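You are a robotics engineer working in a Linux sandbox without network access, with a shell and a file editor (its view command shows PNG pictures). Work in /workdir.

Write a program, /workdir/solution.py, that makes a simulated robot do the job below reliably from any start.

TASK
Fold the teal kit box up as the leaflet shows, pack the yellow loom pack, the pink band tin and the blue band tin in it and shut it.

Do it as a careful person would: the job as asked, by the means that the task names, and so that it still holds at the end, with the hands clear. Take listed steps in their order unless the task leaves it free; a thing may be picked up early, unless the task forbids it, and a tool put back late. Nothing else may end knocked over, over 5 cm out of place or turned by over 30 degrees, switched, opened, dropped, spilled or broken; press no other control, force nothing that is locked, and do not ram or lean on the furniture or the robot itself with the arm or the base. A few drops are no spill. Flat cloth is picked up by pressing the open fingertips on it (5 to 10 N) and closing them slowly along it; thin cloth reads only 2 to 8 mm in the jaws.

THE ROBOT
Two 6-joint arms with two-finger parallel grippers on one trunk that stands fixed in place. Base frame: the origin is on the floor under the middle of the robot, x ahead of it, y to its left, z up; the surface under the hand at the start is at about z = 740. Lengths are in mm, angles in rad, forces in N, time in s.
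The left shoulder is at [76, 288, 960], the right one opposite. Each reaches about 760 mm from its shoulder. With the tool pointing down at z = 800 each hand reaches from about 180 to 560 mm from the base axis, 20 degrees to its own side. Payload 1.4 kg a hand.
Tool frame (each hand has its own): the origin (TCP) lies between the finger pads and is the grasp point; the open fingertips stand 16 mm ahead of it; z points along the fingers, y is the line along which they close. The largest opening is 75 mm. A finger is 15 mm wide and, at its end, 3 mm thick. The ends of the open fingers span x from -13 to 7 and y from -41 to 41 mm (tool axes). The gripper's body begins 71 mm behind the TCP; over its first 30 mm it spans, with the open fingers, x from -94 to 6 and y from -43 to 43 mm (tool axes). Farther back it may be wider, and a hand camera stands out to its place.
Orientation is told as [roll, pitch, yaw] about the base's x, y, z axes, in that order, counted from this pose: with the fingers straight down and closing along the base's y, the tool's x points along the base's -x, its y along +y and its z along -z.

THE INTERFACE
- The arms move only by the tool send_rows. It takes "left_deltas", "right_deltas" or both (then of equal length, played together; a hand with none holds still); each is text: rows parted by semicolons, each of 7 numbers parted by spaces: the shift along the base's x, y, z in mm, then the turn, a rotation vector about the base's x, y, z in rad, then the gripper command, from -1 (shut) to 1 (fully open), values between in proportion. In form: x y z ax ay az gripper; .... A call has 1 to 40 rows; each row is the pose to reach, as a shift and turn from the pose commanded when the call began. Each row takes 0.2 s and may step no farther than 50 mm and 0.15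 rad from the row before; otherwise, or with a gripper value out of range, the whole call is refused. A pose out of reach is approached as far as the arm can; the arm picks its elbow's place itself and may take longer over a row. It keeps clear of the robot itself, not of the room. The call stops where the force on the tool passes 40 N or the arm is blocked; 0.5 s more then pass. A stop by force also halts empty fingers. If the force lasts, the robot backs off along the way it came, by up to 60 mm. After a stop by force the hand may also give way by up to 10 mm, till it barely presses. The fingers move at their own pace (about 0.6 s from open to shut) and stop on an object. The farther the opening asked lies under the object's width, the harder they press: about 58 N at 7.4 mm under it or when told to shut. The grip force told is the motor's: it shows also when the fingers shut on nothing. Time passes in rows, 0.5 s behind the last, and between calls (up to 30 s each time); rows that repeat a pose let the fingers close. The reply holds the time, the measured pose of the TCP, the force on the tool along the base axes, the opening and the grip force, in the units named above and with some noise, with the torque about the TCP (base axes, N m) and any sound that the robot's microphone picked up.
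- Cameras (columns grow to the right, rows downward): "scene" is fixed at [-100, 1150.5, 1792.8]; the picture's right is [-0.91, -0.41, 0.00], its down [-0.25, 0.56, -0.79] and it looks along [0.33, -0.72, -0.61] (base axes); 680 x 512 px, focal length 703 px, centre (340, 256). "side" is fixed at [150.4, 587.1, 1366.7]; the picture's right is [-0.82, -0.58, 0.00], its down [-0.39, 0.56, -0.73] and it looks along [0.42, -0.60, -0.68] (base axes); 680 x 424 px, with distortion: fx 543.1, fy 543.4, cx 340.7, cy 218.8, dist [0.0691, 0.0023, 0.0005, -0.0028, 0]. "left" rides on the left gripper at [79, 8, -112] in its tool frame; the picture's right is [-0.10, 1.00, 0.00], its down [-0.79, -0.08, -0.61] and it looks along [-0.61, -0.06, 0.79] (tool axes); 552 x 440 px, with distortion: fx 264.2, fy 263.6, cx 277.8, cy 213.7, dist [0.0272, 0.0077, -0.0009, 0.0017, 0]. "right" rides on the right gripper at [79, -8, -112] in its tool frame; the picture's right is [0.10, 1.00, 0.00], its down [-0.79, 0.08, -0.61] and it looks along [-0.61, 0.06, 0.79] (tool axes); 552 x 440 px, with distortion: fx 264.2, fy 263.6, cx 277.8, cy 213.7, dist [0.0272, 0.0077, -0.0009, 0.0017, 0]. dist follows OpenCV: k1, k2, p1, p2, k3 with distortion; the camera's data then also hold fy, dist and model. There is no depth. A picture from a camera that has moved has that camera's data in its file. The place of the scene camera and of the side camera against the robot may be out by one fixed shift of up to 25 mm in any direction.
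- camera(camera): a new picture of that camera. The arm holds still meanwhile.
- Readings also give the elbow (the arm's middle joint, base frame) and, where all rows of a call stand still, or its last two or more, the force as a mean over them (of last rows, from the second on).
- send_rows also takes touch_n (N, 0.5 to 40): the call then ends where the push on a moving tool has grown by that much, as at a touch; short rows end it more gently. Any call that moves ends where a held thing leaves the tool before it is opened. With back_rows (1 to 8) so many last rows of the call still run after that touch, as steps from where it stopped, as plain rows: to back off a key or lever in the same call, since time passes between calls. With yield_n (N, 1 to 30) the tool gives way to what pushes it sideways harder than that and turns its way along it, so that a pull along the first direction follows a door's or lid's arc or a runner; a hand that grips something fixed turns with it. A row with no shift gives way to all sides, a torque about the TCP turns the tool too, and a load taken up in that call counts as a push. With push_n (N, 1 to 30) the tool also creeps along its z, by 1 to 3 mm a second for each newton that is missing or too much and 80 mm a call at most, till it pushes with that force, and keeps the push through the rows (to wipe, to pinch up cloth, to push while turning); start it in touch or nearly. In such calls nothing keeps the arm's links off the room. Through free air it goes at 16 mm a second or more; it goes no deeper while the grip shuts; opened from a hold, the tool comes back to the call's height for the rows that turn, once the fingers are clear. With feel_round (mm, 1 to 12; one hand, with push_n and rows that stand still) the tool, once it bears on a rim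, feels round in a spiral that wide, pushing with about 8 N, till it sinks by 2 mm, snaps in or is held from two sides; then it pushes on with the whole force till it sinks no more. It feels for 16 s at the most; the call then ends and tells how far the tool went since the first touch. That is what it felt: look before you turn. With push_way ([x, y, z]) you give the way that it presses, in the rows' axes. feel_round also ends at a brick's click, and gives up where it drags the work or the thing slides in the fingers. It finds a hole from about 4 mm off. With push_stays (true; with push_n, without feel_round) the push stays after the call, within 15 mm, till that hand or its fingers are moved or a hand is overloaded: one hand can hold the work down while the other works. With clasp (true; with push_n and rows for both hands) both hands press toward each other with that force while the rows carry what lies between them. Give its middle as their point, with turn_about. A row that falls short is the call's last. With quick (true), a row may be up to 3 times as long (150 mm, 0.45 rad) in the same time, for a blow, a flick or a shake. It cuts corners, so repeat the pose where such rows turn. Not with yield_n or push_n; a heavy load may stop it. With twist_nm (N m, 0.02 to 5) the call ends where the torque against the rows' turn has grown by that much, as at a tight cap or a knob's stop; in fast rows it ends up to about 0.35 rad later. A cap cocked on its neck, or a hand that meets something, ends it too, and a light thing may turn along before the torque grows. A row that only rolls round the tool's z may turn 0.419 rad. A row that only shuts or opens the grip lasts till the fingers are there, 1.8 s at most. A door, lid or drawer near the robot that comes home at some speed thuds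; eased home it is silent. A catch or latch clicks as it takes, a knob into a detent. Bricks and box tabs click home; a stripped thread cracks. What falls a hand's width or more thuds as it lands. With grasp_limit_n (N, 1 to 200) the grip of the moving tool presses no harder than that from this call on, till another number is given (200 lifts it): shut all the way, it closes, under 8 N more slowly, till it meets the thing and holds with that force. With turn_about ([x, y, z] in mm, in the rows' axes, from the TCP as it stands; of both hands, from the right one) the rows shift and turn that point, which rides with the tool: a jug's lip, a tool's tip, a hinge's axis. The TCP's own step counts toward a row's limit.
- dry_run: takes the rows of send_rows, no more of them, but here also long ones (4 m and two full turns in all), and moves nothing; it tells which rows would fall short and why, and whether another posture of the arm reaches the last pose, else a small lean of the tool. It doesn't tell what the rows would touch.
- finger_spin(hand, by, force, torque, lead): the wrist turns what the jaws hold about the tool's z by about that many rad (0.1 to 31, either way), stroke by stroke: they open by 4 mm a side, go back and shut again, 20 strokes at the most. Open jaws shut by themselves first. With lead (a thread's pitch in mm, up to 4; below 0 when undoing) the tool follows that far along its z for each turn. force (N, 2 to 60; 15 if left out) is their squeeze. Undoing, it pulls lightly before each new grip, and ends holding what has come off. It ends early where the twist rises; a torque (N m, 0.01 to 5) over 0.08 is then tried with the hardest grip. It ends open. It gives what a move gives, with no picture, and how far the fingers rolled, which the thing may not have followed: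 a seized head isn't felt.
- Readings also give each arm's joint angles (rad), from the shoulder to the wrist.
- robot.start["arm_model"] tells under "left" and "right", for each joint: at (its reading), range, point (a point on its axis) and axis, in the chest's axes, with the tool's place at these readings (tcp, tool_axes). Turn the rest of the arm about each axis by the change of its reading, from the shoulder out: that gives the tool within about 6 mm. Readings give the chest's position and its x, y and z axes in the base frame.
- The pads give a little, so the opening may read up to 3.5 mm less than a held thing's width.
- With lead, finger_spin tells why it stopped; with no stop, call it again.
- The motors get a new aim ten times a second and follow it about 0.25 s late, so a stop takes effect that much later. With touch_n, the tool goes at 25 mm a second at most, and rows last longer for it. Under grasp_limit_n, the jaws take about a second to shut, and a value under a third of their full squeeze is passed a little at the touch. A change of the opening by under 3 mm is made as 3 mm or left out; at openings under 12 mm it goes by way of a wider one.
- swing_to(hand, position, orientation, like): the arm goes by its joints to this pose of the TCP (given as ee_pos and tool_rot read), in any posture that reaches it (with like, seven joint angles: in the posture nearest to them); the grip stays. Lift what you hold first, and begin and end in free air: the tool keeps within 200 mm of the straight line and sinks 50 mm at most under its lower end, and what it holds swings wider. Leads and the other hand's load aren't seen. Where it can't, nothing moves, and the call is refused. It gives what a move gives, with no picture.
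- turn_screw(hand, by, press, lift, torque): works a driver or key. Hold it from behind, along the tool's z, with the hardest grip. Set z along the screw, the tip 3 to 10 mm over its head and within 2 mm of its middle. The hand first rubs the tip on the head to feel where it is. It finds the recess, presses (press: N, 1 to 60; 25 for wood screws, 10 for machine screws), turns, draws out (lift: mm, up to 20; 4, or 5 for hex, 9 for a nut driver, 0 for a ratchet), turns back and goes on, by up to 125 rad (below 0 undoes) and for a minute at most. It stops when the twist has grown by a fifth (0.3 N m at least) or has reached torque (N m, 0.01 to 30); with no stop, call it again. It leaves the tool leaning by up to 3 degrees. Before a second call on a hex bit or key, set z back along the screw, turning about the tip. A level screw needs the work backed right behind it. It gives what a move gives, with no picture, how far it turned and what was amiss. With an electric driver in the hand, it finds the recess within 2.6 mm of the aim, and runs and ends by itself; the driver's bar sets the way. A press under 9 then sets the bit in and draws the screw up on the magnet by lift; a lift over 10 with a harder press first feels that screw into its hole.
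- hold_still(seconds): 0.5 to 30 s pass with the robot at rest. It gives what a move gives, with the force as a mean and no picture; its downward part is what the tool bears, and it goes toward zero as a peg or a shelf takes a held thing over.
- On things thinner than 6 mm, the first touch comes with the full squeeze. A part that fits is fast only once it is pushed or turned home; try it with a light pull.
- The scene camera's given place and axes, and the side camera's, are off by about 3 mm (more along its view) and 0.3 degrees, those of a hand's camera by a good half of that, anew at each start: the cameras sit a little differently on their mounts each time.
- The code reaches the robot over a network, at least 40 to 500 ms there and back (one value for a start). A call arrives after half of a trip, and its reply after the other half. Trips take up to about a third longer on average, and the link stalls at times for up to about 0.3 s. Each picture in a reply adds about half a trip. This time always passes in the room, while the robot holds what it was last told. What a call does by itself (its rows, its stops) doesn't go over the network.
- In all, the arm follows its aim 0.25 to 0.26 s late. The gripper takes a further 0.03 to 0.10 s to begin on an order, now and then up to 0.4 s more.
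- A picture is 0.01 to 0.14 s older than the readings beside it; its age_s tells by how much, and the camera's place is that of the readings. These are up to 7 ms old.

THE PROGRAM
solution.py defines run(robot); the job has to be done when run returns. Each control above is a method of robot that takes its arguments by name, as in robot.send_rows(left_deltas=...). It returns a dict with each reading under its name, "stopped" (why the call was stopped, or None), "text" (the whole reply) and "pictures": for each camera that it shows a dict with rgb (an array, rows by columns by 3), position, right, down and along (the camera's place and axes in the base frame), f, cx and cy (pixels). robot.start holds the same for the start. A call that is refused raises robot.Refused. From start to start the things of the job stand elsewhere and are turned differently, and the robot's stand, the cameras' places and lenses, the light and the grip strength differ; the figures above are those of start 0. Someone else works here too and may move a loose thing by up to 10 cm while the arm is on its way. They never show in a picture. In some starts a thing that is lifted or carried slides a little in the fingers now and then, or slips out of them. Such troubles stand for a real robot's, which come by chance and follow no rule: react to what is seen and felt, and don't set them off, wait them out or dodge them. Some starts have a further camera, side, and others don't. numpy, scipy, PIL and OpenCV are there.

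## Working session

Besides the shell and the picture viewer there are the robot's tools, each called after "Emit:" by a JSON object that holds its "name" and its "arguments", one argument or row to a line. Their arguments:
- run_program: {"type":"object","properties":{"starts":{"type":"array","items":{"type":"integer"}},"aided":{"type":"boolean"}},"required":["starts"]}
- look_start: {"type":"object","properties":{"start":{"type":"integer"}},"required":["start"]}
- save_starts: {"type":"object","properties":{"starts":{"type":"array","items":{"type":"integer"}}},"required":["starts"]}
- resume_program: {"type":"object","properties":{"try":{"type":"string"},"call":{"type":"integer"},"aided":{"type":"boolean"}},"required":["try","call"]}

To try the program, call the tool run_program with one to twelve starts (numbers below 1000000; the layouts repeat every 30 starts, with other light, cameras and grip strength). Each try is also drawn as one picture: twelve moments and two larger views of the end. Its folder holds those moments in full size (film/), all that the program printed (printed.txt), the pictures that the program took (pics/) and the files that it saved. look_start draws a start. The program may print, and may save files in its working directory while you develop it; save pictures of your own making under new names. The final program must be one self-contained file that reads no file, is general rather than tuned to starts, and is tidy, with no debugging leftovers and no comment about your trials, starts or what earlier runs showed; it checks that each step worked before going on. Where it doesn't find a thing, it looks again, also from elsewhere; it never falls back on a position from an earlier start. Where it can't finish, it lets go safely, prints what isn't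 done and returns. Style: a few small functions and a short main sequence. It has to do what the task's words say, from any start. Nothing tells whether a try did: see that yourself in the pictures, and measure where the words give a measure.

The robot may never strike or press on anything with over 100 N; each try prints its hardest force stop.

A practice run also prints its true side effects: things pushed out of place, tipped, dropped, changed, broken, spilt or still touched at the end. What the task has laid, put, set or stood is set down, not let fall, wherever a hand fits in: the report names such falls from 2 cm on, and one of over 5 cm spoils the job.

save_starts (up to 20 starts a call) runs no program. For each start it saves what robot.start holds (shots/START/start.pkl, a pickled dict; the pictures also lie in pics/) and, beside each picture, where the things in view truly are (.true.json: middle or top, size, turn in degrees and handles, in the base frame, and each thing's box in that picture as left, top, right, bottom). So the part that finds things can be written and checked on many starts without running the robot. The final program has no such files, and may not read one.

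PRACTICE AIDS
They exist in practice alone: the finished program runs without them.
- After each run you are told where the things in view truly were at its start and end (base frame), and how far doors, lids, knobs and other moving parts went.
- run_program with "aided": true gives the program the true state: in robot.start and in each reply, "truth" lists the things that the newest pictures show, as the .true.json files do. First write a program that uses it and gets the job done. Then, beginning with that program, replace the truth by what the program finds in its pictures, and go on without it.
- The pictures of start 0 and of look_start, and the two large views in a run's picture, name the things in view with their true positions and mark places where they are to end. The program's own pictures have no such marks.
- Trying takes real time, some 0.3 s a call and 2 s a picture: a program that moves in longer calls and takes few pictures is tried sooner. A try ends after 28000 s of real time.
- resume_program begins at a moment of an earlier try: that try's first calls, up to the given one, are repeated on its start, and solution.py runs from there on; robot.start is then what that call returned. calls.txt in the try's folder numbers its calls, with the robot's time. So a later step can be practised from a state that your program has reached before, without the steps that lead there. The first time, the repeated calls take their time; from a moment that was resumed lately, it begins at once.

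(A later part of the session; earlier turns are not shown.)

```bash
cd /workdir && ls -la src dev && wc -l src/*.py && cat src/a_core.py src/b_see.py
```

```text
dev:
total 7880
drwxr-xr-x 3 agent agent    4096 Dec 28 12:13 .
drwxr-xr-x 8 agent agent    4096 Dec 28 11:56 ..
drwxr-xr-x 2 agent agent    4096 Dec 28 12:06 __pycache__
-rw-r--r-- 1 agent agent 7660928 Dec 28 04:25 avg.npy
-rw-r--r-- 1 agent agent    2069 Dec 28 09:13 body.py
-rw-r--r-- 1 agent agent    2531 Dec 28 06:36 boxm.py
-rw-r--r-- 1 agent agent    1369 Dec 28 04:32 cal.py
-rw-r--r-- 1 agent agent   33345 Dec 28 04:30 cal_fit.pkl
-rw-r--r-- 1 agent agent    1304 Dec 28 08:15 calfit.py
-rw-r--r-- 1 agent agent    1947 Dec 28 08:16 calmod.py
-rw-r--r-- 1 agent agent  191530 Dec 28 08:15 calobs.pkl
-rw-r--r-- 1 agent agent    4904 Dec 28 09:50 e_walls_old.txt
-rw-r--r-- 1 agent agent     143 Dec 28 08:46 ed.py
-rw-r--r-- 1 agent agent    2582 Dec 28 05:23 fake.py
-rw-r--r-- 1 agent agent     709 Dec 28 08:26 fk.py
-rw-r--r-- 1 agent agent    2885 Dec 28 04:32 flat.py
-rw-r--r-- 1 agent agent    1211 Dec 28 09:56 fliptest.py
-rw-r--r-- 1 agent agent    8358 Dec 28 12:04 h.py
-rw-r--r-- 1 agent agent     656 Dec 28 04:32 half.npy
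-rw-r--r-- 1 agent agent    1989 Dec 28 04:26 kin.py
-rw-r--r-- 1 agent agent     174 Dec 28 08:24 lib.py
-rw-r--r-- 1 agent agent    2220 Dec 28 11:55 maps.py
-rw-r--r-- 1 agent agent    2973 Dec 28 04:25 outline.py
-rw-r--r-- 1 agent agent    1401 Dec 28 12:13 pm.py
-rw-r--r-- 1 agent agent    1111 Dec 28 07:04 reach.py
-rw-r--r-- 1 agent agent    2098 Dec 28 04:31 refine.py
-rw-r--r-- 1 agent agent    1541 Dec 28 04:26 rig0.py
-rw-r--r-- 1 agent agent    7849 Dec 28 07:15 rig1.py
-rw-r--r-- 1 agent agent    1156 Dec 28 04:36 show.py
-rw-r--r-- 1 agent agent   14412 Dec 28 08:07 steps.py
-rw-r--r-- 1 agent agent   27242 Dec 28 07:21 steps_old.py
-rw-r--r-- 1 agent agent     539 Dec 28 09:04 tr.py
-rw-r--r-- 1 agent agent    1862 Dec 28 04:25 util.py

src:
total 76
drwxr-xr-x 2 agent agent  4096 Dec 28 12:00 .
drwxr-xr-x 8 agent agent  4096 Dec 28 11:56 ..
-rw-r--r-- 1 agent agent 12719 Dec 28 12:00 a_core.py
-rw-r--r-- 1 agent agent  9621 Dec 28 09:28 b_see.py
-rw-r--r-- 1 agent agent  3617 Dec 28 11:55 c_survey.py
-rw-r--r-- 1 agent agent  3974 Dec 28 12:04 d_hands.py
-rw-r--r-- 1 agent agent  5347 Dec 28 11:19 e_walls.py
-rw-r--r-- 1 agent agent  4788 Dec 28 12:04 f_sides.py
-rw-r--r-- 1 agent agent  3577 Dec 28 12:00 g_lid.py
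-rw-r--r-- 1 agent agent  6243 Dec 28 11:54 h_goods.py
-rw-r--r-- 1 agent agent  1253 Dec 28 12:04 y_main.py
  311 src/a_core.py
  188 src/b_see.py
   81 src/c_survey.py
   97 src/d_hands.py
  112 src/e_walls.py
   81 src/f_sides.py
   75 src/g_lid.py
  112 src/h_goods.py
   50 src/y_main.py
 1107 total
"""Folds the teal kit box, packs the loom pack and the two tins in it and shuts it.

Lengths are in mm and angles in degrees, except for joint angles and rotation vectors (rad).
The box frame lies under the middle of the box's floor: x to the right, y toward the lid, z up.
Hand poses are those of the point between the fingertips, written for the right hand in the box
frame; for the left hand they are mirrored.
"""
import itertools

import cv2
import numpy as np
from numpy.linalg import inv, norm
from scipy.ndimage import map_coordinates
from scipy.optimize import least_squares
from scipy.spatial.transform import Rotation

LEFT, RIGHT = -1, 1
NAME = {LEFT: "left", RIGHT: "right"}
TABLE = 740.0
CARD = 1.5
FREE = (0, 0, 0)


class Trouble(Exception):
    """A step did not work."""


# ---------------------------------------------------------------- poses

def pose(turn=(0, 0, 0), at=(0, 0, 0)):
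    matrix = np.eye(4)
    matrix[:3, :3] = cv2.Rodrigues(np.array(turn, float))[0]
    matrix[:3, 3] = at
    return matrix


def shift(x=0, y=0, z=0):
    return pose(at=(x, y, z))


def rx(angle):
    return pose((np.radians(angle), 0, 0))


def ry(angle):
    return pose((0, np.radians(angle), 0))


def rz(angle):
    return pose((0, 0, np.radians(angle)))


def sin(angle):
    return np.sin(np.radians(angle))


def cos(angle):
    return np.cos(np.radians(angle))


def heading(frame):
    return np.degrees(np.arctan2(frame[1, 0], frame[0, 0]))


def apply(frame, points):
    return np.asarray(points) @ frame[:3, :3].T + frame[:3, 3]


def difference(a, b):
    """The shift and the rotation vector that lead from pose a to pose b."""
    return b[:3, 3] - a[:3, 3], Rotation.from_matrix(b[:3, :3] @ a[:3, :3].T).as_rotvec()


def blend(a, b, share):
    way, turn = difference(a, b)
    return shift(*(a[:3, 3] + way * share)) @ pose(turn * share) @ shift(*-a[:3, 3]) @ a


def steps(a, b, longest, widest):
    way, turn = difference(a, b)
    return int(max(norm(way) / longest, norm(turn) / widest)) + 1


def hand(x=0, y=0, z=0, yaw=0, out=0, front=0):
    """A hand pose. At yaw 0 the camera is in front and the fingers close along x; at 90 it is
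    on the outer side. The hand's body leans outward by `out` and to the front by `front`."""
    return shift(x, y, z) @ ry(out) @ rx(front) @ rz(yaw + 90) @ ry(180)


def back(target, distance):
    """The same pose, drawn back along the fingers."""
    return target @ shift(0, 0, -distance)


def mirrored(side, target):
    return np.diag([side, 1, 1, 1.0]) @ target @ np.diag([1, side, 1, 1.0])


TIP = shift(0, 0, 16)


# ---------------------------------------------------------------- the arms

class Arm:
    """One arm's kinematics, its calibration and what it was last told."""

    JOINTS = [0, 1, 3, 4, 5, 6]
    STIFFNESS = np.array([80, 80, 80, 10, 10, 10.0])
    FRICTION = np.array([0.18, 0.42, 0.35, 0.055, 0.048, 0.042])
    FARTHEST = 110  # with its command much farther off than this, the arm counts as blocked
    # How far joint zeros, the arm's base and its camera's mount may lie from their stated places.
    SPREAD = np.r_[np.radians([1.5, 1, 1, 4, 3, 3, 0.6, 0.9, 3]), 30, 30, 6, np.radians([0.2] * 3), [1.3] * 3]

    def __init__(self, side, start):
        self.side, self.name = side, NAME[side]
        model, chest = start["arm_model"][self.name], np.array(start["chest position"])
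        self.home, self.range, points, axes = (np.array(model[key])[self.JOINTS]
                                               for key in ("at", "range", "point", "axis"))
        self.points, self.axes = points + chest, axes / norm(axes, axis=1)[:, None]
        self.tool = pose(Rotation.from_matrix(np.array(model["tool_axes"]).T).as_rotvec(), model["tcp"] + chest)
        self.error, self.sightings = np.zeros(18), []
        self.drift = np.zeros(6)
        self.told = 75.0
        self.read(start)
        self.rest(self.reading)

    def chain(self, q):
        """The TCP's pose at joint angles q, and each joint's place and axis."""
        frame, points, axes = np.eye(4), [], []
        for point, axis, angle in zip(self.points, self.axes, q - self.home):
            points.append(apply(frame, point))
            axes.append(frame[:3, :3] @ axis)
            joint = pose(axis * angle)
            joint[:3, 3] = point - joint[:3, :3] @ point
            frame = frame @ joint
        return frame @ self.tool, np.array(points), np.array(axes)

    def solve(self, target, q):
        """Joint angles near q for a TCP pose, and by how much they miss it."""
        for _ in range(40):
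            tcp, points, axes = self.chain(q)
            way, turn = difference(tcp, target)
            miss = np.r_[way, 200 * turn]
            if norm(miss) < 0.03:
                break
            jacobian = np.hstack([np.cross(axes, tcp[:3, 3] - points), 200 * axes]).T
            change = np.linalg.solve(jacobian.T @ jacobian + 25 * np.eye(6), jacobian.T @ miss)
            q = q + change * min(1, 0.4 / np.abs(change).max())
        return q, norm(miss)

    def base(self, error=None):
        error = self.error if error is None else error
        return shift(350, 0, TABLE) @ pose(error[6:9], error[9:12]) @ shift(-350, 0, -TABLE)

    def tcp(self, q, error=None):
        """Where the TCP truly is when the joints read q."""
        error = self.error if error is None else error
        return self.base(error) @ self.chain(q + error[:6])[0]

    def tip(self):
        return self.tcp(self.q) @ TIP

    def reach(self, tip, q, margin=0.01):
        """Joint readings near q that bring the fingertips to a pose, or None."""
        q, miss = self.solve(inv(self.base()) @ tip @ inv(TIP), q + self.error[:6])
        q = q - self.error[:6]
        inside = np.all(q > self.range[:, 0] + margin) and np.all(q < self.range[:, 1] - margin)
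        return q if miss < 1 and inside else None

    def levers(self, q):
        """Joint torques per newton at the fingertips."""
        tcp, points, axes = self.chain(q)
        return np.cross(axes, (tcp @ TIP)[:3, 3] - points) / 1000

    def lag(self, q, push):
        """How far the soft joints must be told beyond q to rest there and push so hard."""
        return (self.levers(q) @ push + self.drift * self.FRICTION) / self.STIFFNESS

    def plan(self, tip, push):
        """Works out the TCP pose to command for the next row."""
        q = self.reach(tip, self.goal)
        if q is None:
            raise Trouble(f"the {self.name} hand cannot reach far enough")
        self.drift = np.clip(self.drift + (q - self.goal) / 0.003, -1, 1)
        self.goal, self.aim, self.push = q, tip, push
        tcp = self.chain(q)[0]
        for _ in range(3):
            self.planned = self.chain(q + self.lag(q, push))[0]
            push = push * min(1, self.FARTHEST / norm(difference(tcp, self.planned)[0] + 1e-6))

    def read(self, reply):
        turn = Rotation.from_euler("xyz", reply[self.name + "_tool_rot"]).as_rotvec()
        self.reading = pose(turn, reply[self.name + "_ee_pos"]) @ ry(180)
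        self.q = self.solve(self.reading, np.array(reply[self.name + "_joint angles"])[self.JOINTS])[0]
        self.opening = reply[self.name + "_grip_width"]

    def rest(self, command):
        """Drops what was planned: the next move starts from where the hand is."""
        self.command = self.planned = command
        self.goal, self.aim, self.push, self.width = self.q, self.tip(), np.zeros(3), self.told

    def learn(self, mount, camera):
        """Refits the calibration with one more true pose of the hand's camera."""
        self.sightings.append((self.q, mount, camera))

        def misfit(scaled):
            error, parts = scaled * self.SPREAD, [scaled]
            for q, mount, camera in self.sightings:
                to_tip = inv(mount) @ TIP
                way, turn = difference(self.camera(q, mount, error) @ to_tip, camera @ to_tip)
                parts += [way, 220 * turn]
            return np.concatenate(parts)

        fit = least_squares(misfit, self.error / self.SPREAD, loss="soft_l1", f_scale=2, max_nfev=8)
        self.error = fit.x * self.SPREAD
        self.aim = self.tcp(self.goal) @ TIP

    def camera(self, q, mount, error=None):
        error = self.error if error is None else error
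        return self.tcp(q, error) @ mount @ pose(error[12:15], error[15:])


class Rig:
    """The robot, and what is known of the box: its pose and the angles of its folds."""

    def __init__(self, robot):
        self.robot = robot
        self.arms = {side: Arm(side, robot.start) for side in NAME}
        self.box, self.folds = np.eye(4), {}
        self.holder, self.heard = None, ""

    def aim(self, side):
        return mirrored(side, inv(self.box) @ self.arms[side].aim)

    def tip(self, side):
        return mirrored(side, inv(self.box) @ self.arms[side].tip())

    def move(self, side, *keys, step=12, wait=1, **options):
        """Leads a hand through keys: each a pose, or (pose, opening) or (pose, opening, push)."""
        self.together({side: keys}, step, wait, **options)

    def together(self, keys, step=12, wait=1, **options):
        """The same for one or both hands; they arrive at their keys at the same time."""
        arms = [self.arms[side] for side in keys]
        try:
            rows = [row for goals in zip(*keys.values()) for row in self.leg(arms, goals, step)]
            rows += rows[-1:] * wait
            for first in range(0, len(rows), 40):
                self.send(arms, rows[first:first + 40], options)
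        except Trouble:
            for arm in arms:
                arm.rest(arm.command)
            raise

    def leg(self, arms, keys, step):
        """The rows up to each arm's next key: for each arm a TCP command and an opening."""
        goals, count = [], 1
        for arm, key in zip(arms, keys):
            target, width, push = (*key, None)[:3] if isinstance(key, tuple) else (key, None, None)
            target = self.box @ mirrored(arm.side, target)
            width = arm.width if width is None else min(width, 75)
            push = arm.push if push is None else self.box[:3, :3] @ np.multiply(push, (arm.side, 1, 1))
            count = max(count, steps(arm.aim, target, step, 0.1),
                        int(max(abs(width - arm.width) / 13, norm(push - arm.push) / 2.6)) + 1)
            goals.append((target, width, push))
        for left in range(count, 0, -1):
            last = [arm.planned for arm in arms]
            for arm, (target, width, push) in zip(arms, goals):
                arm.width += (width - arm.width) / left
                arm.plan(blend(arm.aim, target, 1 / left), arm.push + (push - arm.push) / left)
            parts = max(steps(old, arm.planned, 48, 0.145) for old, arm in zip(last, arms))
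            for part in range(1, parts + 1):
                yield [(blend(old, arm.planned, part / parts), arm.width) for old, arm in zip(last, arms)]

    def send(self, arms, rows, options):
        deltas = {}
        for arm, own in zip(arms, zip(*rows)):
            numbers = [np.r_[(*difference(arm.command, command), width / 37.5 - 1)] for command, width in own]
            deltas[arm.name + "_deltas"] = ";".join(" ".join(f"{v:.4f}" for v in row) for row in numbers)
        if "fall short" in self.robot.dry_run(**deltas)["text"]:
            raise Trouble("a move would fall short")
        reply = self.robot.send_rows(**deltas, **options)
        self.heard += reply["text"]
        for arm, (command, width) in zip(arms, rows[-1]):
            arm.command, arm.told = command, width
        for arm in self.arms.values():
            arm.read(reply)
        if reply["stopped"]:
            for arm in self.arms.values():
                arm.rest(arm.reading)
            raise Trouble(f"the move was stopped: {reply['stopped']}")

    def grasp(self, side, force=200):
        """Shuts the fingers with no more than that force; returns the opening."""
        self.move(side, (self.aim(side), 0), wait=3, grasp_limit_n=force)
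        for _ in range(4):
            before = self.arms[side].opening
            self.move(side, self.aim(side), wait=0)
            if before - self.arms[side].opening < 0.5:
                break
        return self.arms[side].opening

    def view(self, camera):
        """A new picture of a hand's camera (given by its side) or of a fixed one (by name)."""
        name = NAME.get(camera, camera)
        view = View(self.robot.camera(camera=name)["pictures"][name])
        if camera in NAME:
            arm = self.arms[camera]
            view.mount = inv(arm.reading) @ view.pose
            view.pose = arm.camera(arm.q, view.mount)
        return view


# ---------------------------------------------------------------- the box's shape

def symmetric(half):
    return half + [(-x, y) for x, y in reversed(half)]


def blank_panels():
    """For each panel of the flat blank: its parent, a point of its crease, its way out, its rim."""
    panels = {
        "floor": (None, (0, 0), (0, 1), symmetric([(85.7, -51), (85.7, 51)])),
        "front": ("floor", (0, -51), (0, -1), symmetric([(7.5, -94), (10.5, -101.2), (83.3, -101.2), (83.3, -51)])),
        "back": ("floor", (0, 51), (0, 1), symmetric([(83.3, 51), (83.3, 100), (77.2, 101)])),
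        "lid": ("back", (0, 101), (0, 1), symmetric([(77.2, 101), (77.2, 200.6)])),
        "tuck": ("lid", (0, 200.6), (0, 1), symmetric([(72, 200.6), (72, 228), (65.6, 241.5), (52, 245.8)]))}
    ear = [(83.3, 53), (129.8, 56.7), (129.8, 83.8), (105, 98.3), (83.3, 99.6)]
    wing = [(77.2, 103.5), (86, 106), (96.4, 113), (107.5, 127), (118.5, 146), (118.5, 182), (77.2, 196.5)]
    for side in NAME:
        for name, parent, rim in (
                ("front ear", "front", [(x, -y) for x, y in ear]), ("back ear", "back", ear), ("wing", "lid", wing),
                ("outer", "floor", [(85.7, -52.6), (135.7, -52.6), (135.7, 52.6), (85.7, 52.6)]),
                ("top", ("outer", side), [(135.7, -48.8), (140.4, -48.6), (140.4, 48.6), (135.7, 48.8)]),
                ("inner", ("top", side), [(140.4, -48.6), (189, -45.7), (189, 45.7), (140.4, 48.6)])):
            rim = [(side * x, y) for x, y in rim]
            panels[name, side] = parent, rim[0], (side, 0), rim
    return panels


def rim_samples(rim, spacing=3.0):
    """Points along a rim, each with the rim's direction and its outward normal."""
    rim = np.array(rim, float)
    sense = np.sign(cv2.contourArea(rim.astype(np.float32), True))
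    for a, b in zip(rim, np.roll(rim, -1, 0)):
        along = (b - a) / norm(b - a)
        for t in np.linspace(0, 1, int(norm(b - a) / spacing) + 2)[:-1]:
            yield [*(a + t * (b - a)), 0], [*along, 0], [sense * along[1], -sense * along[0], 0]


PANELS = blank_panels()
RIMS = [np.array(list(rim_samples(panel[3]))) for panel in PANELS.values()]
OWNER = np.concatenate([np.full(len(rim), i) for i, rim in enumerate(RIMS)])
SAMPLES = np.concatenate(RIMS)


def panel_frames(folds):
    frames = {None: shift(z=CARD / 2)}
    for name, (parent, crease, way, _) in PANELS.items():
        turn = np.radians(folds.get(name, 0)) * np.array([way[1], -way[0], 0])
        frames[name] = frames[parent] @ shift(*crease) @ pose(turn) @ shift(*np.negative(crease))
    return np.array([frames[name] for name in PANELS])


def placed(frames, owner, points):
    return np.einsum("nij,nj->ni", frames[owner, :3, :3], points) + frames[owner, :3, 3]


# ---------------------------------------------------------------- seeing the box

class View:
    """A picture with its camera. `card` is 1 on teal, -1 on the light table and 0 where unsure."""

    def __init__(self, picture):
        self.rgb = picture["rgb"].astype(np.float32)
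        axes = np.array([picture["right"], picture["down"], picture["along"]]).T
        self.pose = pose(Rotation.from_matrix(axes).as_rotvec(), picture["position"])
        self.focal = np.array([picture["f"], picture.get("fy", picture["f"])])
        self.centre = np.array([picture["cx"], picture["cy"]])
        self.lens = picture.get("dist", np.zeros(5))
        smooth = cv2.GaussianBlur(self.rgb, (0, 0), 0.8) + 6
        cyan = smooth[..., 1:].mean(2)
        self.teal = (cyan - smooth[..., 0]) / (cyan + smooth[..., 0])
        light = np.clip((smooth[..., 0] - 70) / 25, 0, 1)
        self.card = np.clip((self.teal - 0.15) / 0.08, -light, 1)

    def project(self, points, camera=None):
        local = apply(inv(self.pose if camera is None else camera), points)
        depth = np.maximum(local[..., 2], 1)
        x, y = np.clip(local[..., 0] / depth, -3, 3), np.clip(local[..., 1] / depth, -3, 3)
        k1, k2, p1, p2, k3 = self.lens
        r = x * x + y * y
        gain = 1 + r * (k1 + r * (k2 + r * k3))
        return np.stack([x * gain + 2 * p1 * x * y + p2 * (r + 2 * x * x),
                         y * gain + 2 * p2 * x * y + p1 * (r + 2 * y * y)], -1) * self.focal + self.centre


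def pick(image, pixels, outside=0.0):
    return map_coordinates(image, [pixels[..., 1], pixels[..., 0]], order=1, cval=outside)


def beyond(name, folds):
    """Whether a panel moves with one of these folds."""
    return name is not None and (name in folds or beyond(PANELS[name][0], folds))


def outline(view, box, folds, without=()):
    """The box's silhouette: for each point its panel, its place on that, its pixel and normal."""
    shown = np.array([not beyond(name, without) for name in PANELS])
    frames = box @ panel_frames(folds)
    point, along, outward = SAMPLES[:, 0], SAMPLES[:, 1], SAMPLES[:, 2]
    at, ahead, outside, above = (view.project(placed(frames, OWNER, point + d)) for d in (0, along, outward, (0, 0, 1)))
    normal = (ahead - at)[:, ::-1] * (1, -1)
    normal /= norm(normal, axis=1)[:, None] + 1e-9
    normal *= np.sign(((outside - at) * normal).sum(1))[:, None]
    face = np.sign(((above - at) * normal).sum(1))[:, None] * CARD / 2
    mask = np.zeros(view.card.shape, np.uint8)
    for index in np.flatnonzero(shown):
        cv2.fillPoly(mask, [np.int32(at[OWNER == index] * 8)], 1, shift=3)
    at = at + face * (above - at)
    keep = np.all([pick(mask, at + d * normal, 1) == 0 for d in (2.5, 5)], 0) & shown[OWNER]
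    return OWNER[keep], (point + face * (0, 0, 1))[keep], at[keep], normal[keep]


def agreement(view, box, folds):
    """How many points of the silhouette have card inside and table outside, less those reversed."""
    _, _, at, normal = outline(view, box, folds)
    return (pick(view.card, at - 3 * normal) - pick(view.card, at + 3 * normal)).sum() / 2


def search(view, box, folds, reach, turn, without=()):
    """The best pose of the box on the table within so many mm and degrees of the given one."""
    while reach > 3:
        owner, points, at, normal = outline(view, box, folds, without)
        if len(owner) < 20:
            break
        some = np.linspace(0, len(owner) - 1, 150).astype(int)
        points = placed(panel_frames(folds), owner[some], points[some])
        count = 21 if reach > 40 else 9
        gap = 2 * reach / (count - 1) * view.focal[0] / norm(view.pose[:3, 3] - box[:3, 3])
        card = cv2.GaussianBlur(view.card, (0, 0), max(gap / 2.5, 1))
        steps = np.linspace(-reach, reach, count)
        ways = np.array([(x, y, 0) for x in steps for y in steps])
        best = []
        for angle in np.linspace(-turn, turn, count):
            pixels = view.project(apply(box @ rz(angle), points) + ways[:, None])
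            across = normal[some] * max(gap * 0.6, 2.5)
            score = (pick(card, pixels - across) - pick(card, pixels + across)).sum(1)
            best.append((score.max(), angle, ways[score.argmax()]))
        _, angle, way = max(best, key=lambda each: each[0])
        box = shift(*way) @ box @ rz(angle)
        reach, turn = reach * 2.5 / (count - 1), turn * 3 / (count - 1)
    return box


def edges(view, at, normal, span):
    """Where the picture changes from card to table within `span` pixels of each point."""
    steps = np.arange(-span - 3, span + 3.1, 0.5)
    line = at[:, None] + steps[:, None] * normal[:, None]
    teal, red = pick(view.teal, line, np.nan), pick(view.rgb[..., 0], line, np.nan)
    valid = (teal[:, :-12] - teal[:, 12:] > 0.15) & (red[:, 12:] > red[:, :-12] * 1.6 + 10) & (red[:, 12:] > 70)
    strength = np.nan_to_num(valid * (red[:, 7:-5] - red[:, 5:-7]))
    best = strength.argmax(1)
    ramp = np.take_along_axis(red, best[:, None] + np.arange(13), 1)
    low, high = ramp[:, :2].mean(1)[:, None], ramp[:, -2:].mean(1)[:, None]
    offset = steps[best] + 6.05 - 0.5 * np.clip((ramp - low) / (high - low + 1e-6), 0, 1).sum(1)
    return at + np.nan_to_num(offset)[:, None] * normal, (strength.max(1) > 8) & np.isfinite(offset)


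def refine(view, box, folds, loose=(), camera_spread=(0.004, 1.2), box_spread=20.0):
    """Fits the camera's pose, the box's pose and the loose folds to the edges in the picture.
    Returns them with the number of edge points that agree."""
    spread = np.r_[np.repeat(camera_spread, 3), box_spread, box_spread, box_spread / 2, [15] * len(loose)]
    start, scaled, agreeing = view.pose, np.zeros(len(spread)), 0

    def state(scaled):
        x = scaled * spread
        angles = {**folds, **{name: folds.get(name, 0) + d for name, d in zip(loose, x[9:])}}
        return start @ pose(x[:3], x[3:6]), box @ shift(x[6], x[7]) @ rz(x[8]), angles

    for span in (12, 7, 4, 2):
        view.pose, *shape = state(scaled)
        owner, points, at, normal = outline(view, *shape)
        target, found = edges(view, at, normal, span)
        if found.sum() < 25:
            agreeing = 0
            break
        owner, points, target, normal = owner[found], points[found], target[found], normal[found]

        def misfit(scaled):
            camera, place, angles = state(scaled)
            pixels = view.project(placed(place @ panel_frames(angles), owner, points), camera)
            off, soft = ((pixels - target) * normal).sum(1), max(span / 5, 0.5)
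            return np.r_[np.sign(off) * np.sqrt(np.log1p((off / soft) ** 2)) * 0.4, scaled]

        fit = least_squares(misfit, scaled, method="lm", max_nfev=12 * len(scaled))
        scaled, agreeing = fit.x, int((np.abs(fit.fun[:len(owner)]) < 0.55).sum())
    view.pose = start
    return (*state(scaled), agreeing)
```

```bash
cd /workdir && cat src/c_survey.py src/d_hands.py src/e_walls.py
```

```text
# ---------------------------------------------------------------- finding the blank

def spot(x, y, turn=0):
    """A box frame at a place on the table, turned by so much from facing the robot."""
    return shift(x, y, TABLE) @ rz(turn - 90)


def seen_from(rig, side, frame):
    """Turns hand poses in another box frame into poses in the present one."""
    flip = np.diag([side, 1, 1, 1.0])
    return flip @ inv(rig.box) @ frame @ flip


def stand_aside(rig, *sides):
    keys = {}
    for side in sides:
        frame = spot(330, np.clip(rig.box[1, 3], 0, 200))
        keys[side] = [(seen_from(rig, side, frame) @ hand(260, -20, 170, 30, 5, 15), None, FREE)]
    rig.together(keys, step=40, wait=0)


def find_blank(rig):
    """The blank's rough pose, from the pictures at the start or else from new ones."""
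    views = [View(picture) for picture in rig.robot.start["pictures"].values()]
    rig.box = spot(360, 130)
    for again in (False, True):
        if again:
            stand_aside(rig, LEFT, RIGHT)
            views = [rig.view(name) for name in rig.robot.start["pictures"]]
        found = [(search(view, rig.box, {}, 240, 60), view) for view in views]
        box, view = max(found, key=lambda each: agreement(each[1], each[0], {}))
        if agreement(view, box, {}) > 220:
            rig.box = box
            return
    raise Trouble("the flat box was not found")


def calibrate(rig, side):
    """Looks at the blank from several postures to learn where the hand truly is."""
    arm = rig.arms[side]
    frame = spot(np.clip(rig.box[0, 3] + 40, 365, 390), np.clip(rig.box[1, 3], 40, 160 if side == LEFT else 110))
    for x, y, z, *turns in ((30, -30, 120, 0, 0, 15), (90, -20, 85, -10, 40, 5), (30, 0, 70, 10, 0, 28),
                            (60, -20, 110, 45, -5, 15), (110, 10, 80, 50, 25, 22), (130, 30, 110, 90, 10, 10),
                            (100, 0, 70, 90, 38, 10), (70, 20, 70, 70, 15, -8)):
        rig.move(side, (seen_from(rig, side, frame) @ hand(x, y, z, *turns), 30), step=35, wait=2)
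        view = rig.view(side)
        view.pose = rig.box @ inv(search(view, rig.box, {}, 40 if arm.sightings else 90, 10)) @ view.pose
        camera, _, _, agreeing = refine(view, rig.box, {}, camera_spread=(0.05, 15), box_spread=0.01)
        if agreeing > 110:
            arm.learn(view.mount, camera)
    stand_aside(rig, side)
    if len(arm.sightings) < 5:
        raise Trouble(f"the {arm.name} hand's camera does not show the box well enough")


def survey(rig):
    find_blank(rig)
    stand_aside(rig, LEFT, RIGHT)
    for side in NAME:
        calibrate(rig, side)
    # The box was only roughly found: what both arms agree on as their offset is rather the box's.
    common = np.zeros(18)
    common[8:11] = np.mean([arm.error[8:11] for arm in rig.arms.values()], 0)
    rig.box = inv(rig.arms[LEFT].base(common)) @ rig.box
    for arm in rig.arms.values():
        arm.error = arm.error - common
        arm.aim = arm.tcp(arm.goal) @ TIP


def look(rig, side, *loose):
    """Finds the box anew with a hand's camera, and measures the loose folds."""
    frame = spot(np.clip(rig.box[0, 3] + 20, 340, 390), rig.box[1, 3])
    rig.move(side, (seen_from(rig, side, frame) @ hand(190, -20, 130, 60, 15, 10), 75, FREE), step=35, wait=2)
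    view = rig.view(side)
    box = search(view, rig.box, rig.folds, 110, 25, without=loose)
    for name in loose:
        rig.folds[name] = max(range(-40, 140, 2), key=lambda angle: agreement(view, box, {**rig.folds, name: angle}))
    _, rig.box, rig.folds, agreeing = refine(view, box, rig.folds, loose)
    return agreeing


# ---------------------------------------------------------------- holding and moving the box

READY = (190, -25, 110, 50, 25, 12)


def lowest(target, width=0):
    """How far the lowest corner of the fingertips lies under the point between them."""
    return -min((target[:3, :3] @ (x, y, 0))[2] for x in (-5, 6) for y in (-3 - width / 2, 3 + width / 2))


def on_card(target, width=0):
    return shift(z=CARD + lowest(target, width) - 1) @ target


def press_on(rig, side, x, y, width=64, force=18):
    """Presses both fingertips on flat card, with the hand leaning out of the other's way."""
    target = on_card(shift(x, y) @ rz(np.interp(rig.box[:2, 3].sum(), (500, 620), (0, -25))) @ hand(yaw=90, out=38), width)
    rig.move(side, (back(shift(z=50) @ target, 40), width, FREE), shift(z=12) @ target, step=30, wait=0)
    rig.move(side, target, (target, None, (0, 0, -1.5)), (target, None, (0, 0, -force)), step=5)


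def lift_off(rig, *sides):
    rig.together({side: [(rig.aim(side), None, FREE), shift(z=12) @ rig.aim(side),
                         back(shift(z=45) @ rig.aim(side), 25)] for side in sides}, step=25, wait=0)


def drag(rig, goal):
    """Slides the open blank to a new place under the fingertips of both hands."""
    starts, ends, far = {}, {}, np.clip((rig.box[0, 3] - 290) / 100, 0, 1)
    for side in NAME:
        turned = seen_from(rig, side, spot(0, 0)) @ hand(yaw=75, out=28, front=12 * far)
        turned[:3, 3] = 0
        place = (112 - side * np.interp(rig.box[1, 3], (90, 170), (30, 0)), 25 - 35 * far, 0)
        starts[side] = shift(*place) @ on_card(turned)
        ends[side] = shift(*apply(seen_from(rig, side, goal), place)) @ on_card(turned)
    rig.together({side: [(back(at, 70), 0, FREE), shift(z=12) @ at] for side, at in starts.items()}, step=30, wait=0)
    rig.together({side: [at, (at, None, (0, 0, -1.5)), (at, None, (0, 0, -5))] for side, at in starts.items()}, step=5)
    keys = {}
    for side in NAME:
        way, off = ends[side][:3, 3] - starts[side][:3, 3], rig.tip(side)[:3, 3] - starts[side][:3, 3]
        off = shift(*off[:2])
        keys[side] = [(off @ starts[side], None, 1.8 * way / max(norm(way), 5) - (0, 0, 5)), off @ ends[side]]
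    rig.together(keys, step=12)
    rig.box = goal
    for arm in rig.arms.values():
        arm.aim = arm.tip()
    lift_off(rig, LEFT, RIGHT)


def bring(rig, goal, *loose):
    """Drags the blank till it is seen to lie near the goal."""
    for _ in range(3):
        way, turn = difference(rig.box, goal)
        if norm(way) < 20 and norm(turn) < 0.1:
            break
        drag(rig, goal)
        look(rig, LEFT, *loose)


def clamp(rig, side, grip):
    """Shuts the fingers on the front wall and presses the box on the table."""
    rig.move(side, (grip, 0), (grip, None, FREE), wait=2)
    if not 0.5 < rig.arms[side].opening < 3:
        raise Trouble("the front wall is not between the fingers")
    rig.move(side, (grip, None, (0, 0, -15)))
    rig.holder = side


def let_go(rig):
    side, rig.holder = rig.holder, None
    if side:
        aim = rig.aim(side)
        rig.move(side, (aim, None, FREE), (aim, rig.arms[side].opening + 18), aim, back(aim, 55), hand(*READY), step=20, wait=0)


def hold(rig, side):
    """Takes the box by its upright front wall."""
    if rig.holder != side:
        let_go(rig)
        look(rig, side)
        grip = hand(53, -51, 38, 90, 50)
        rig.move(side, (back(shift(z=40) @ grip, 30), 30, FREE), back(grip, 35), grip, step=20, wait=0)
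        clamp(rig, side, grip)


def carry(rig, goal, *helpers):
    """Moves the held box just clear of the table."""
    keys = {}
    for side in (rig.holder, *helpers):
        grip = rig.aim(side)
        moved = seen_from(rig, side, goal) @ grip
        keys[side] = [(grip, None, FREE), shift(z=3) @ grip, shift(z=3) @ moved, moved,
                      (moved, None, (0, 0, -15 * (side == rig.holder)))]
    rig.together(keys, wait=2)
    rig.box = goal


# ---------------------------------------------------------------- the front and back walls

def flip(rig, crease, y, length, grip):
    """Raises a flat flap on the left by the grip of one finger pad on its edge, and pinches it."""
    turned = hand(out=4, front=6)

    def pad(reach, height):
        return shift(crease + reach, y, height + lowest(turned)) @ turned @ shift(0, 27.5)

    def stroke(force):
        rig.move(LEFT, (pad(length + 10, 12), 55, FREE), step=20, wait=0)
        rig.move(LEFT, pad(length + 9, 1), (pad(length + 8, -1), None, (0, 0, -2)), step=4)
        table = (rig.tip(LEFT) - pad(0, 0))[2, 3]

        def arc(angle, force, under=0):
            across = min(angle / 10, 1.5)
            push = (-force * cos(angle) - across * sin(angle), 0, across * cos(angle) - force * sin(angle))
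            return pad(length * cos(angle), table + length * sin(angle) - under), None, push

        rig.move(LEFT, (pad(length, table), None, (-2, 0, -2)), (pad(length, table), None, (-force, 0, -2)), step=4)
        rig.move(LEFT, arc(0, force), arc(15, force), arc(32, force), step=4)
        return arc(45, 4, 2), arc(58, 2, 4), arc(72, 1, 9)

    for force in (9, 11, 13):
        rig.move(LEFT, (pad(length + 10, 50), 55, FREE), step=35, wait=0)
        # The first stroke only sets the edge off the table, so that the second takes it higher on the pad.
        stroke(force)
        rig.move(LEFT, (pad(length, 22), None, FREE), wait=0)
        rig.move(LEFT, *stroke(7), step=5, wait=0)
        rig.move(LEFT, (shift(-15) @ grip, None, FREE), (grip, 4), (grip, 0), step=7, wait=2)
        if 0.5 < rig.arms[LEFT].opening < 3:
            return
    raise Trouble("a flap did not come off the table")


def drop_flap(rig):
    aim = rig.aim(LEFT)
    rig.move(LEFT, (aim, None, FREE), (shift(14) @ aim, 50), back(shift(25) @ aim, 45), wait=0)


def start_back_wall(rig, goal):
    """Lifts the lid by a wing, takes the box to `goal` and there bends the back wall half way up."""
    grip = hand(77.2, 158, 20, 0, 6, 0)

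    def held(wall, lid):
        return shift(0, 51 + 50 * cos(wall), 50 * sin(wall)) @ rx(lid) @ shift(0, -101) @ grip

    press_on(rig, RIGHT, 58, np.interp(rig.box[:2, 3].sum(), (520, 570), (120, 80)))
    flip(rig, 77.2, 164, 41.3, grip)
    lift_off(rig, RIGHT)
    stand_aside(rig, RIGHT)
    rig.move(LEFT, *[seen_from(rig, LEFT, blend(rig.box, goal, share ** 2)) @ held(15 * share, 56 * share)
                     for share in np.linspace(0, 1, 8)])
    rig.box = goal @ shift(0, -4)
    press_on(rig, RIGHT, 60, 0)
    rig.move(LEFT, (held(45, 56), None, (0, -0.5, 0.5)), (held(65, 56), None, (0, -1.5, 0.5)), (held(85, 56), None, (0, -2.2, 0)))
    rig.move(LEFT, (held(60, 52), None, FREE), held(38, 42), wait=0)
    drop_flap(rig)
    rig.folds.update({"back": 37, ("wing", LEFT): 43})


def start_front_wall(rig):
    """Bends the front wall by its ear, far enough for a finger to get behind its edge."""
    grip, crease = hand(83.3, -77, 22, 0, 6, 12), shift(0, -51)

    def held(wall):
        return crease @ rx(-wall) @ inv(crease) @ grip

    rig.move(LEFT, hand(125, 20, 110, 0, 6, 6), step=30, wait=0)
    flip(rig, 83.3, -70, 46.5, grip)
    rig.move(LEFT, held(14), held(28), held(46), wait=2)
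    rig.move(LEFT, held(22), wait=0)
    drop_flap(rig)
    lift_off(rig, RIGHT)
    rig.folds.update({"front": 19, ("front ear", LEFT): 45})


def fold_back_wall(rig):
    """Pushes the back wall so far over that it springs back to upright. The finger starts behind
    the lid, since it would bend the ear if it came behind the wall while that leans back."""
    def finger(y, z, ahead=0, down=0, out=50):
        return hand(64, y, z, 0, out, 3), 0, (0, -ahead, -down)

    press_on(rig, RIGHT, 155, 0)
    rig.move(LEFT, (hand(180, 100, 70, 0, 35, 20), 0), hand(150, 112, 14, 0, 39, 16), step=25, wait=0)
    rig.move(LEFT, finger(112, 14), finger(105, 35), finger(85, 55, 0.7), finger(60, 65, 1.2), finger(46, 62, 1.5))
    rig.move(LEFT, finger(48, 42, 2.2), finger(38, 40, 2.6), finger(26, 36, 2.8, 1), finger(18, 28, 2.8, 2.5, 44),
             finger(14, 20, 3.8, 6, 30), finger(11, 13, 4.2, 8, 18), step=8)
    for force in range(9, 30):
        _, y, z = rig.tip(LEFT)[:3, 3]
        if np.degrees(np.arctan2(z, y - 51)) > 159:
            break
        rig.move(LEFT, finger(11, 13, min(3 + force / 7, 5), force, 18))
    rig.move(LEFT, finger(14, 20, 3, 6, 25), finger(16, 28, 1, 2, 40), finger(30, 38), finger(50, 42), finger(72, 40),
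             hand(160, 85, 45, 0, 38, 17), wait=0)
    lift_off(rig, RIGHT)
    rig.folds.update({"back": 88, ("wing", LEFT): 35, ("front ear", LEFT): 38, ("back ear", LEFT): -20, ("back ear", RIGHT): -20})


def raise_front_wall(rig):
    """Pushes the front wall upright with one finger and takes the box by it."""
    def pad(wall, radius=49, under=10, front=16):
        return hand(50, -51 - radius * cos(wall), radius * sin(wall) - under, 90, 38, front) @ shift(0, -18)

    press_on(rig, RIGHT, 62, 0)
    rig.move(LEFT, (shift(z=55) @ pad(15, 62), 36), pad(15, 62), step=20, wait=0)
    rig.move(LEFT, *[(pad(wall), None, (0, 1.5, 0.5)) for wall in (18, 30, 45, 60, 72)], (pad(90, 44, 10, 5), None, (0, 2.4, 0)), step=7)
    rig.folds["front"] = 90
    clamp(rig, LEFT, hand(50, -51, 33, 90, 38))
    lift_off(rig, RIGHT)
```

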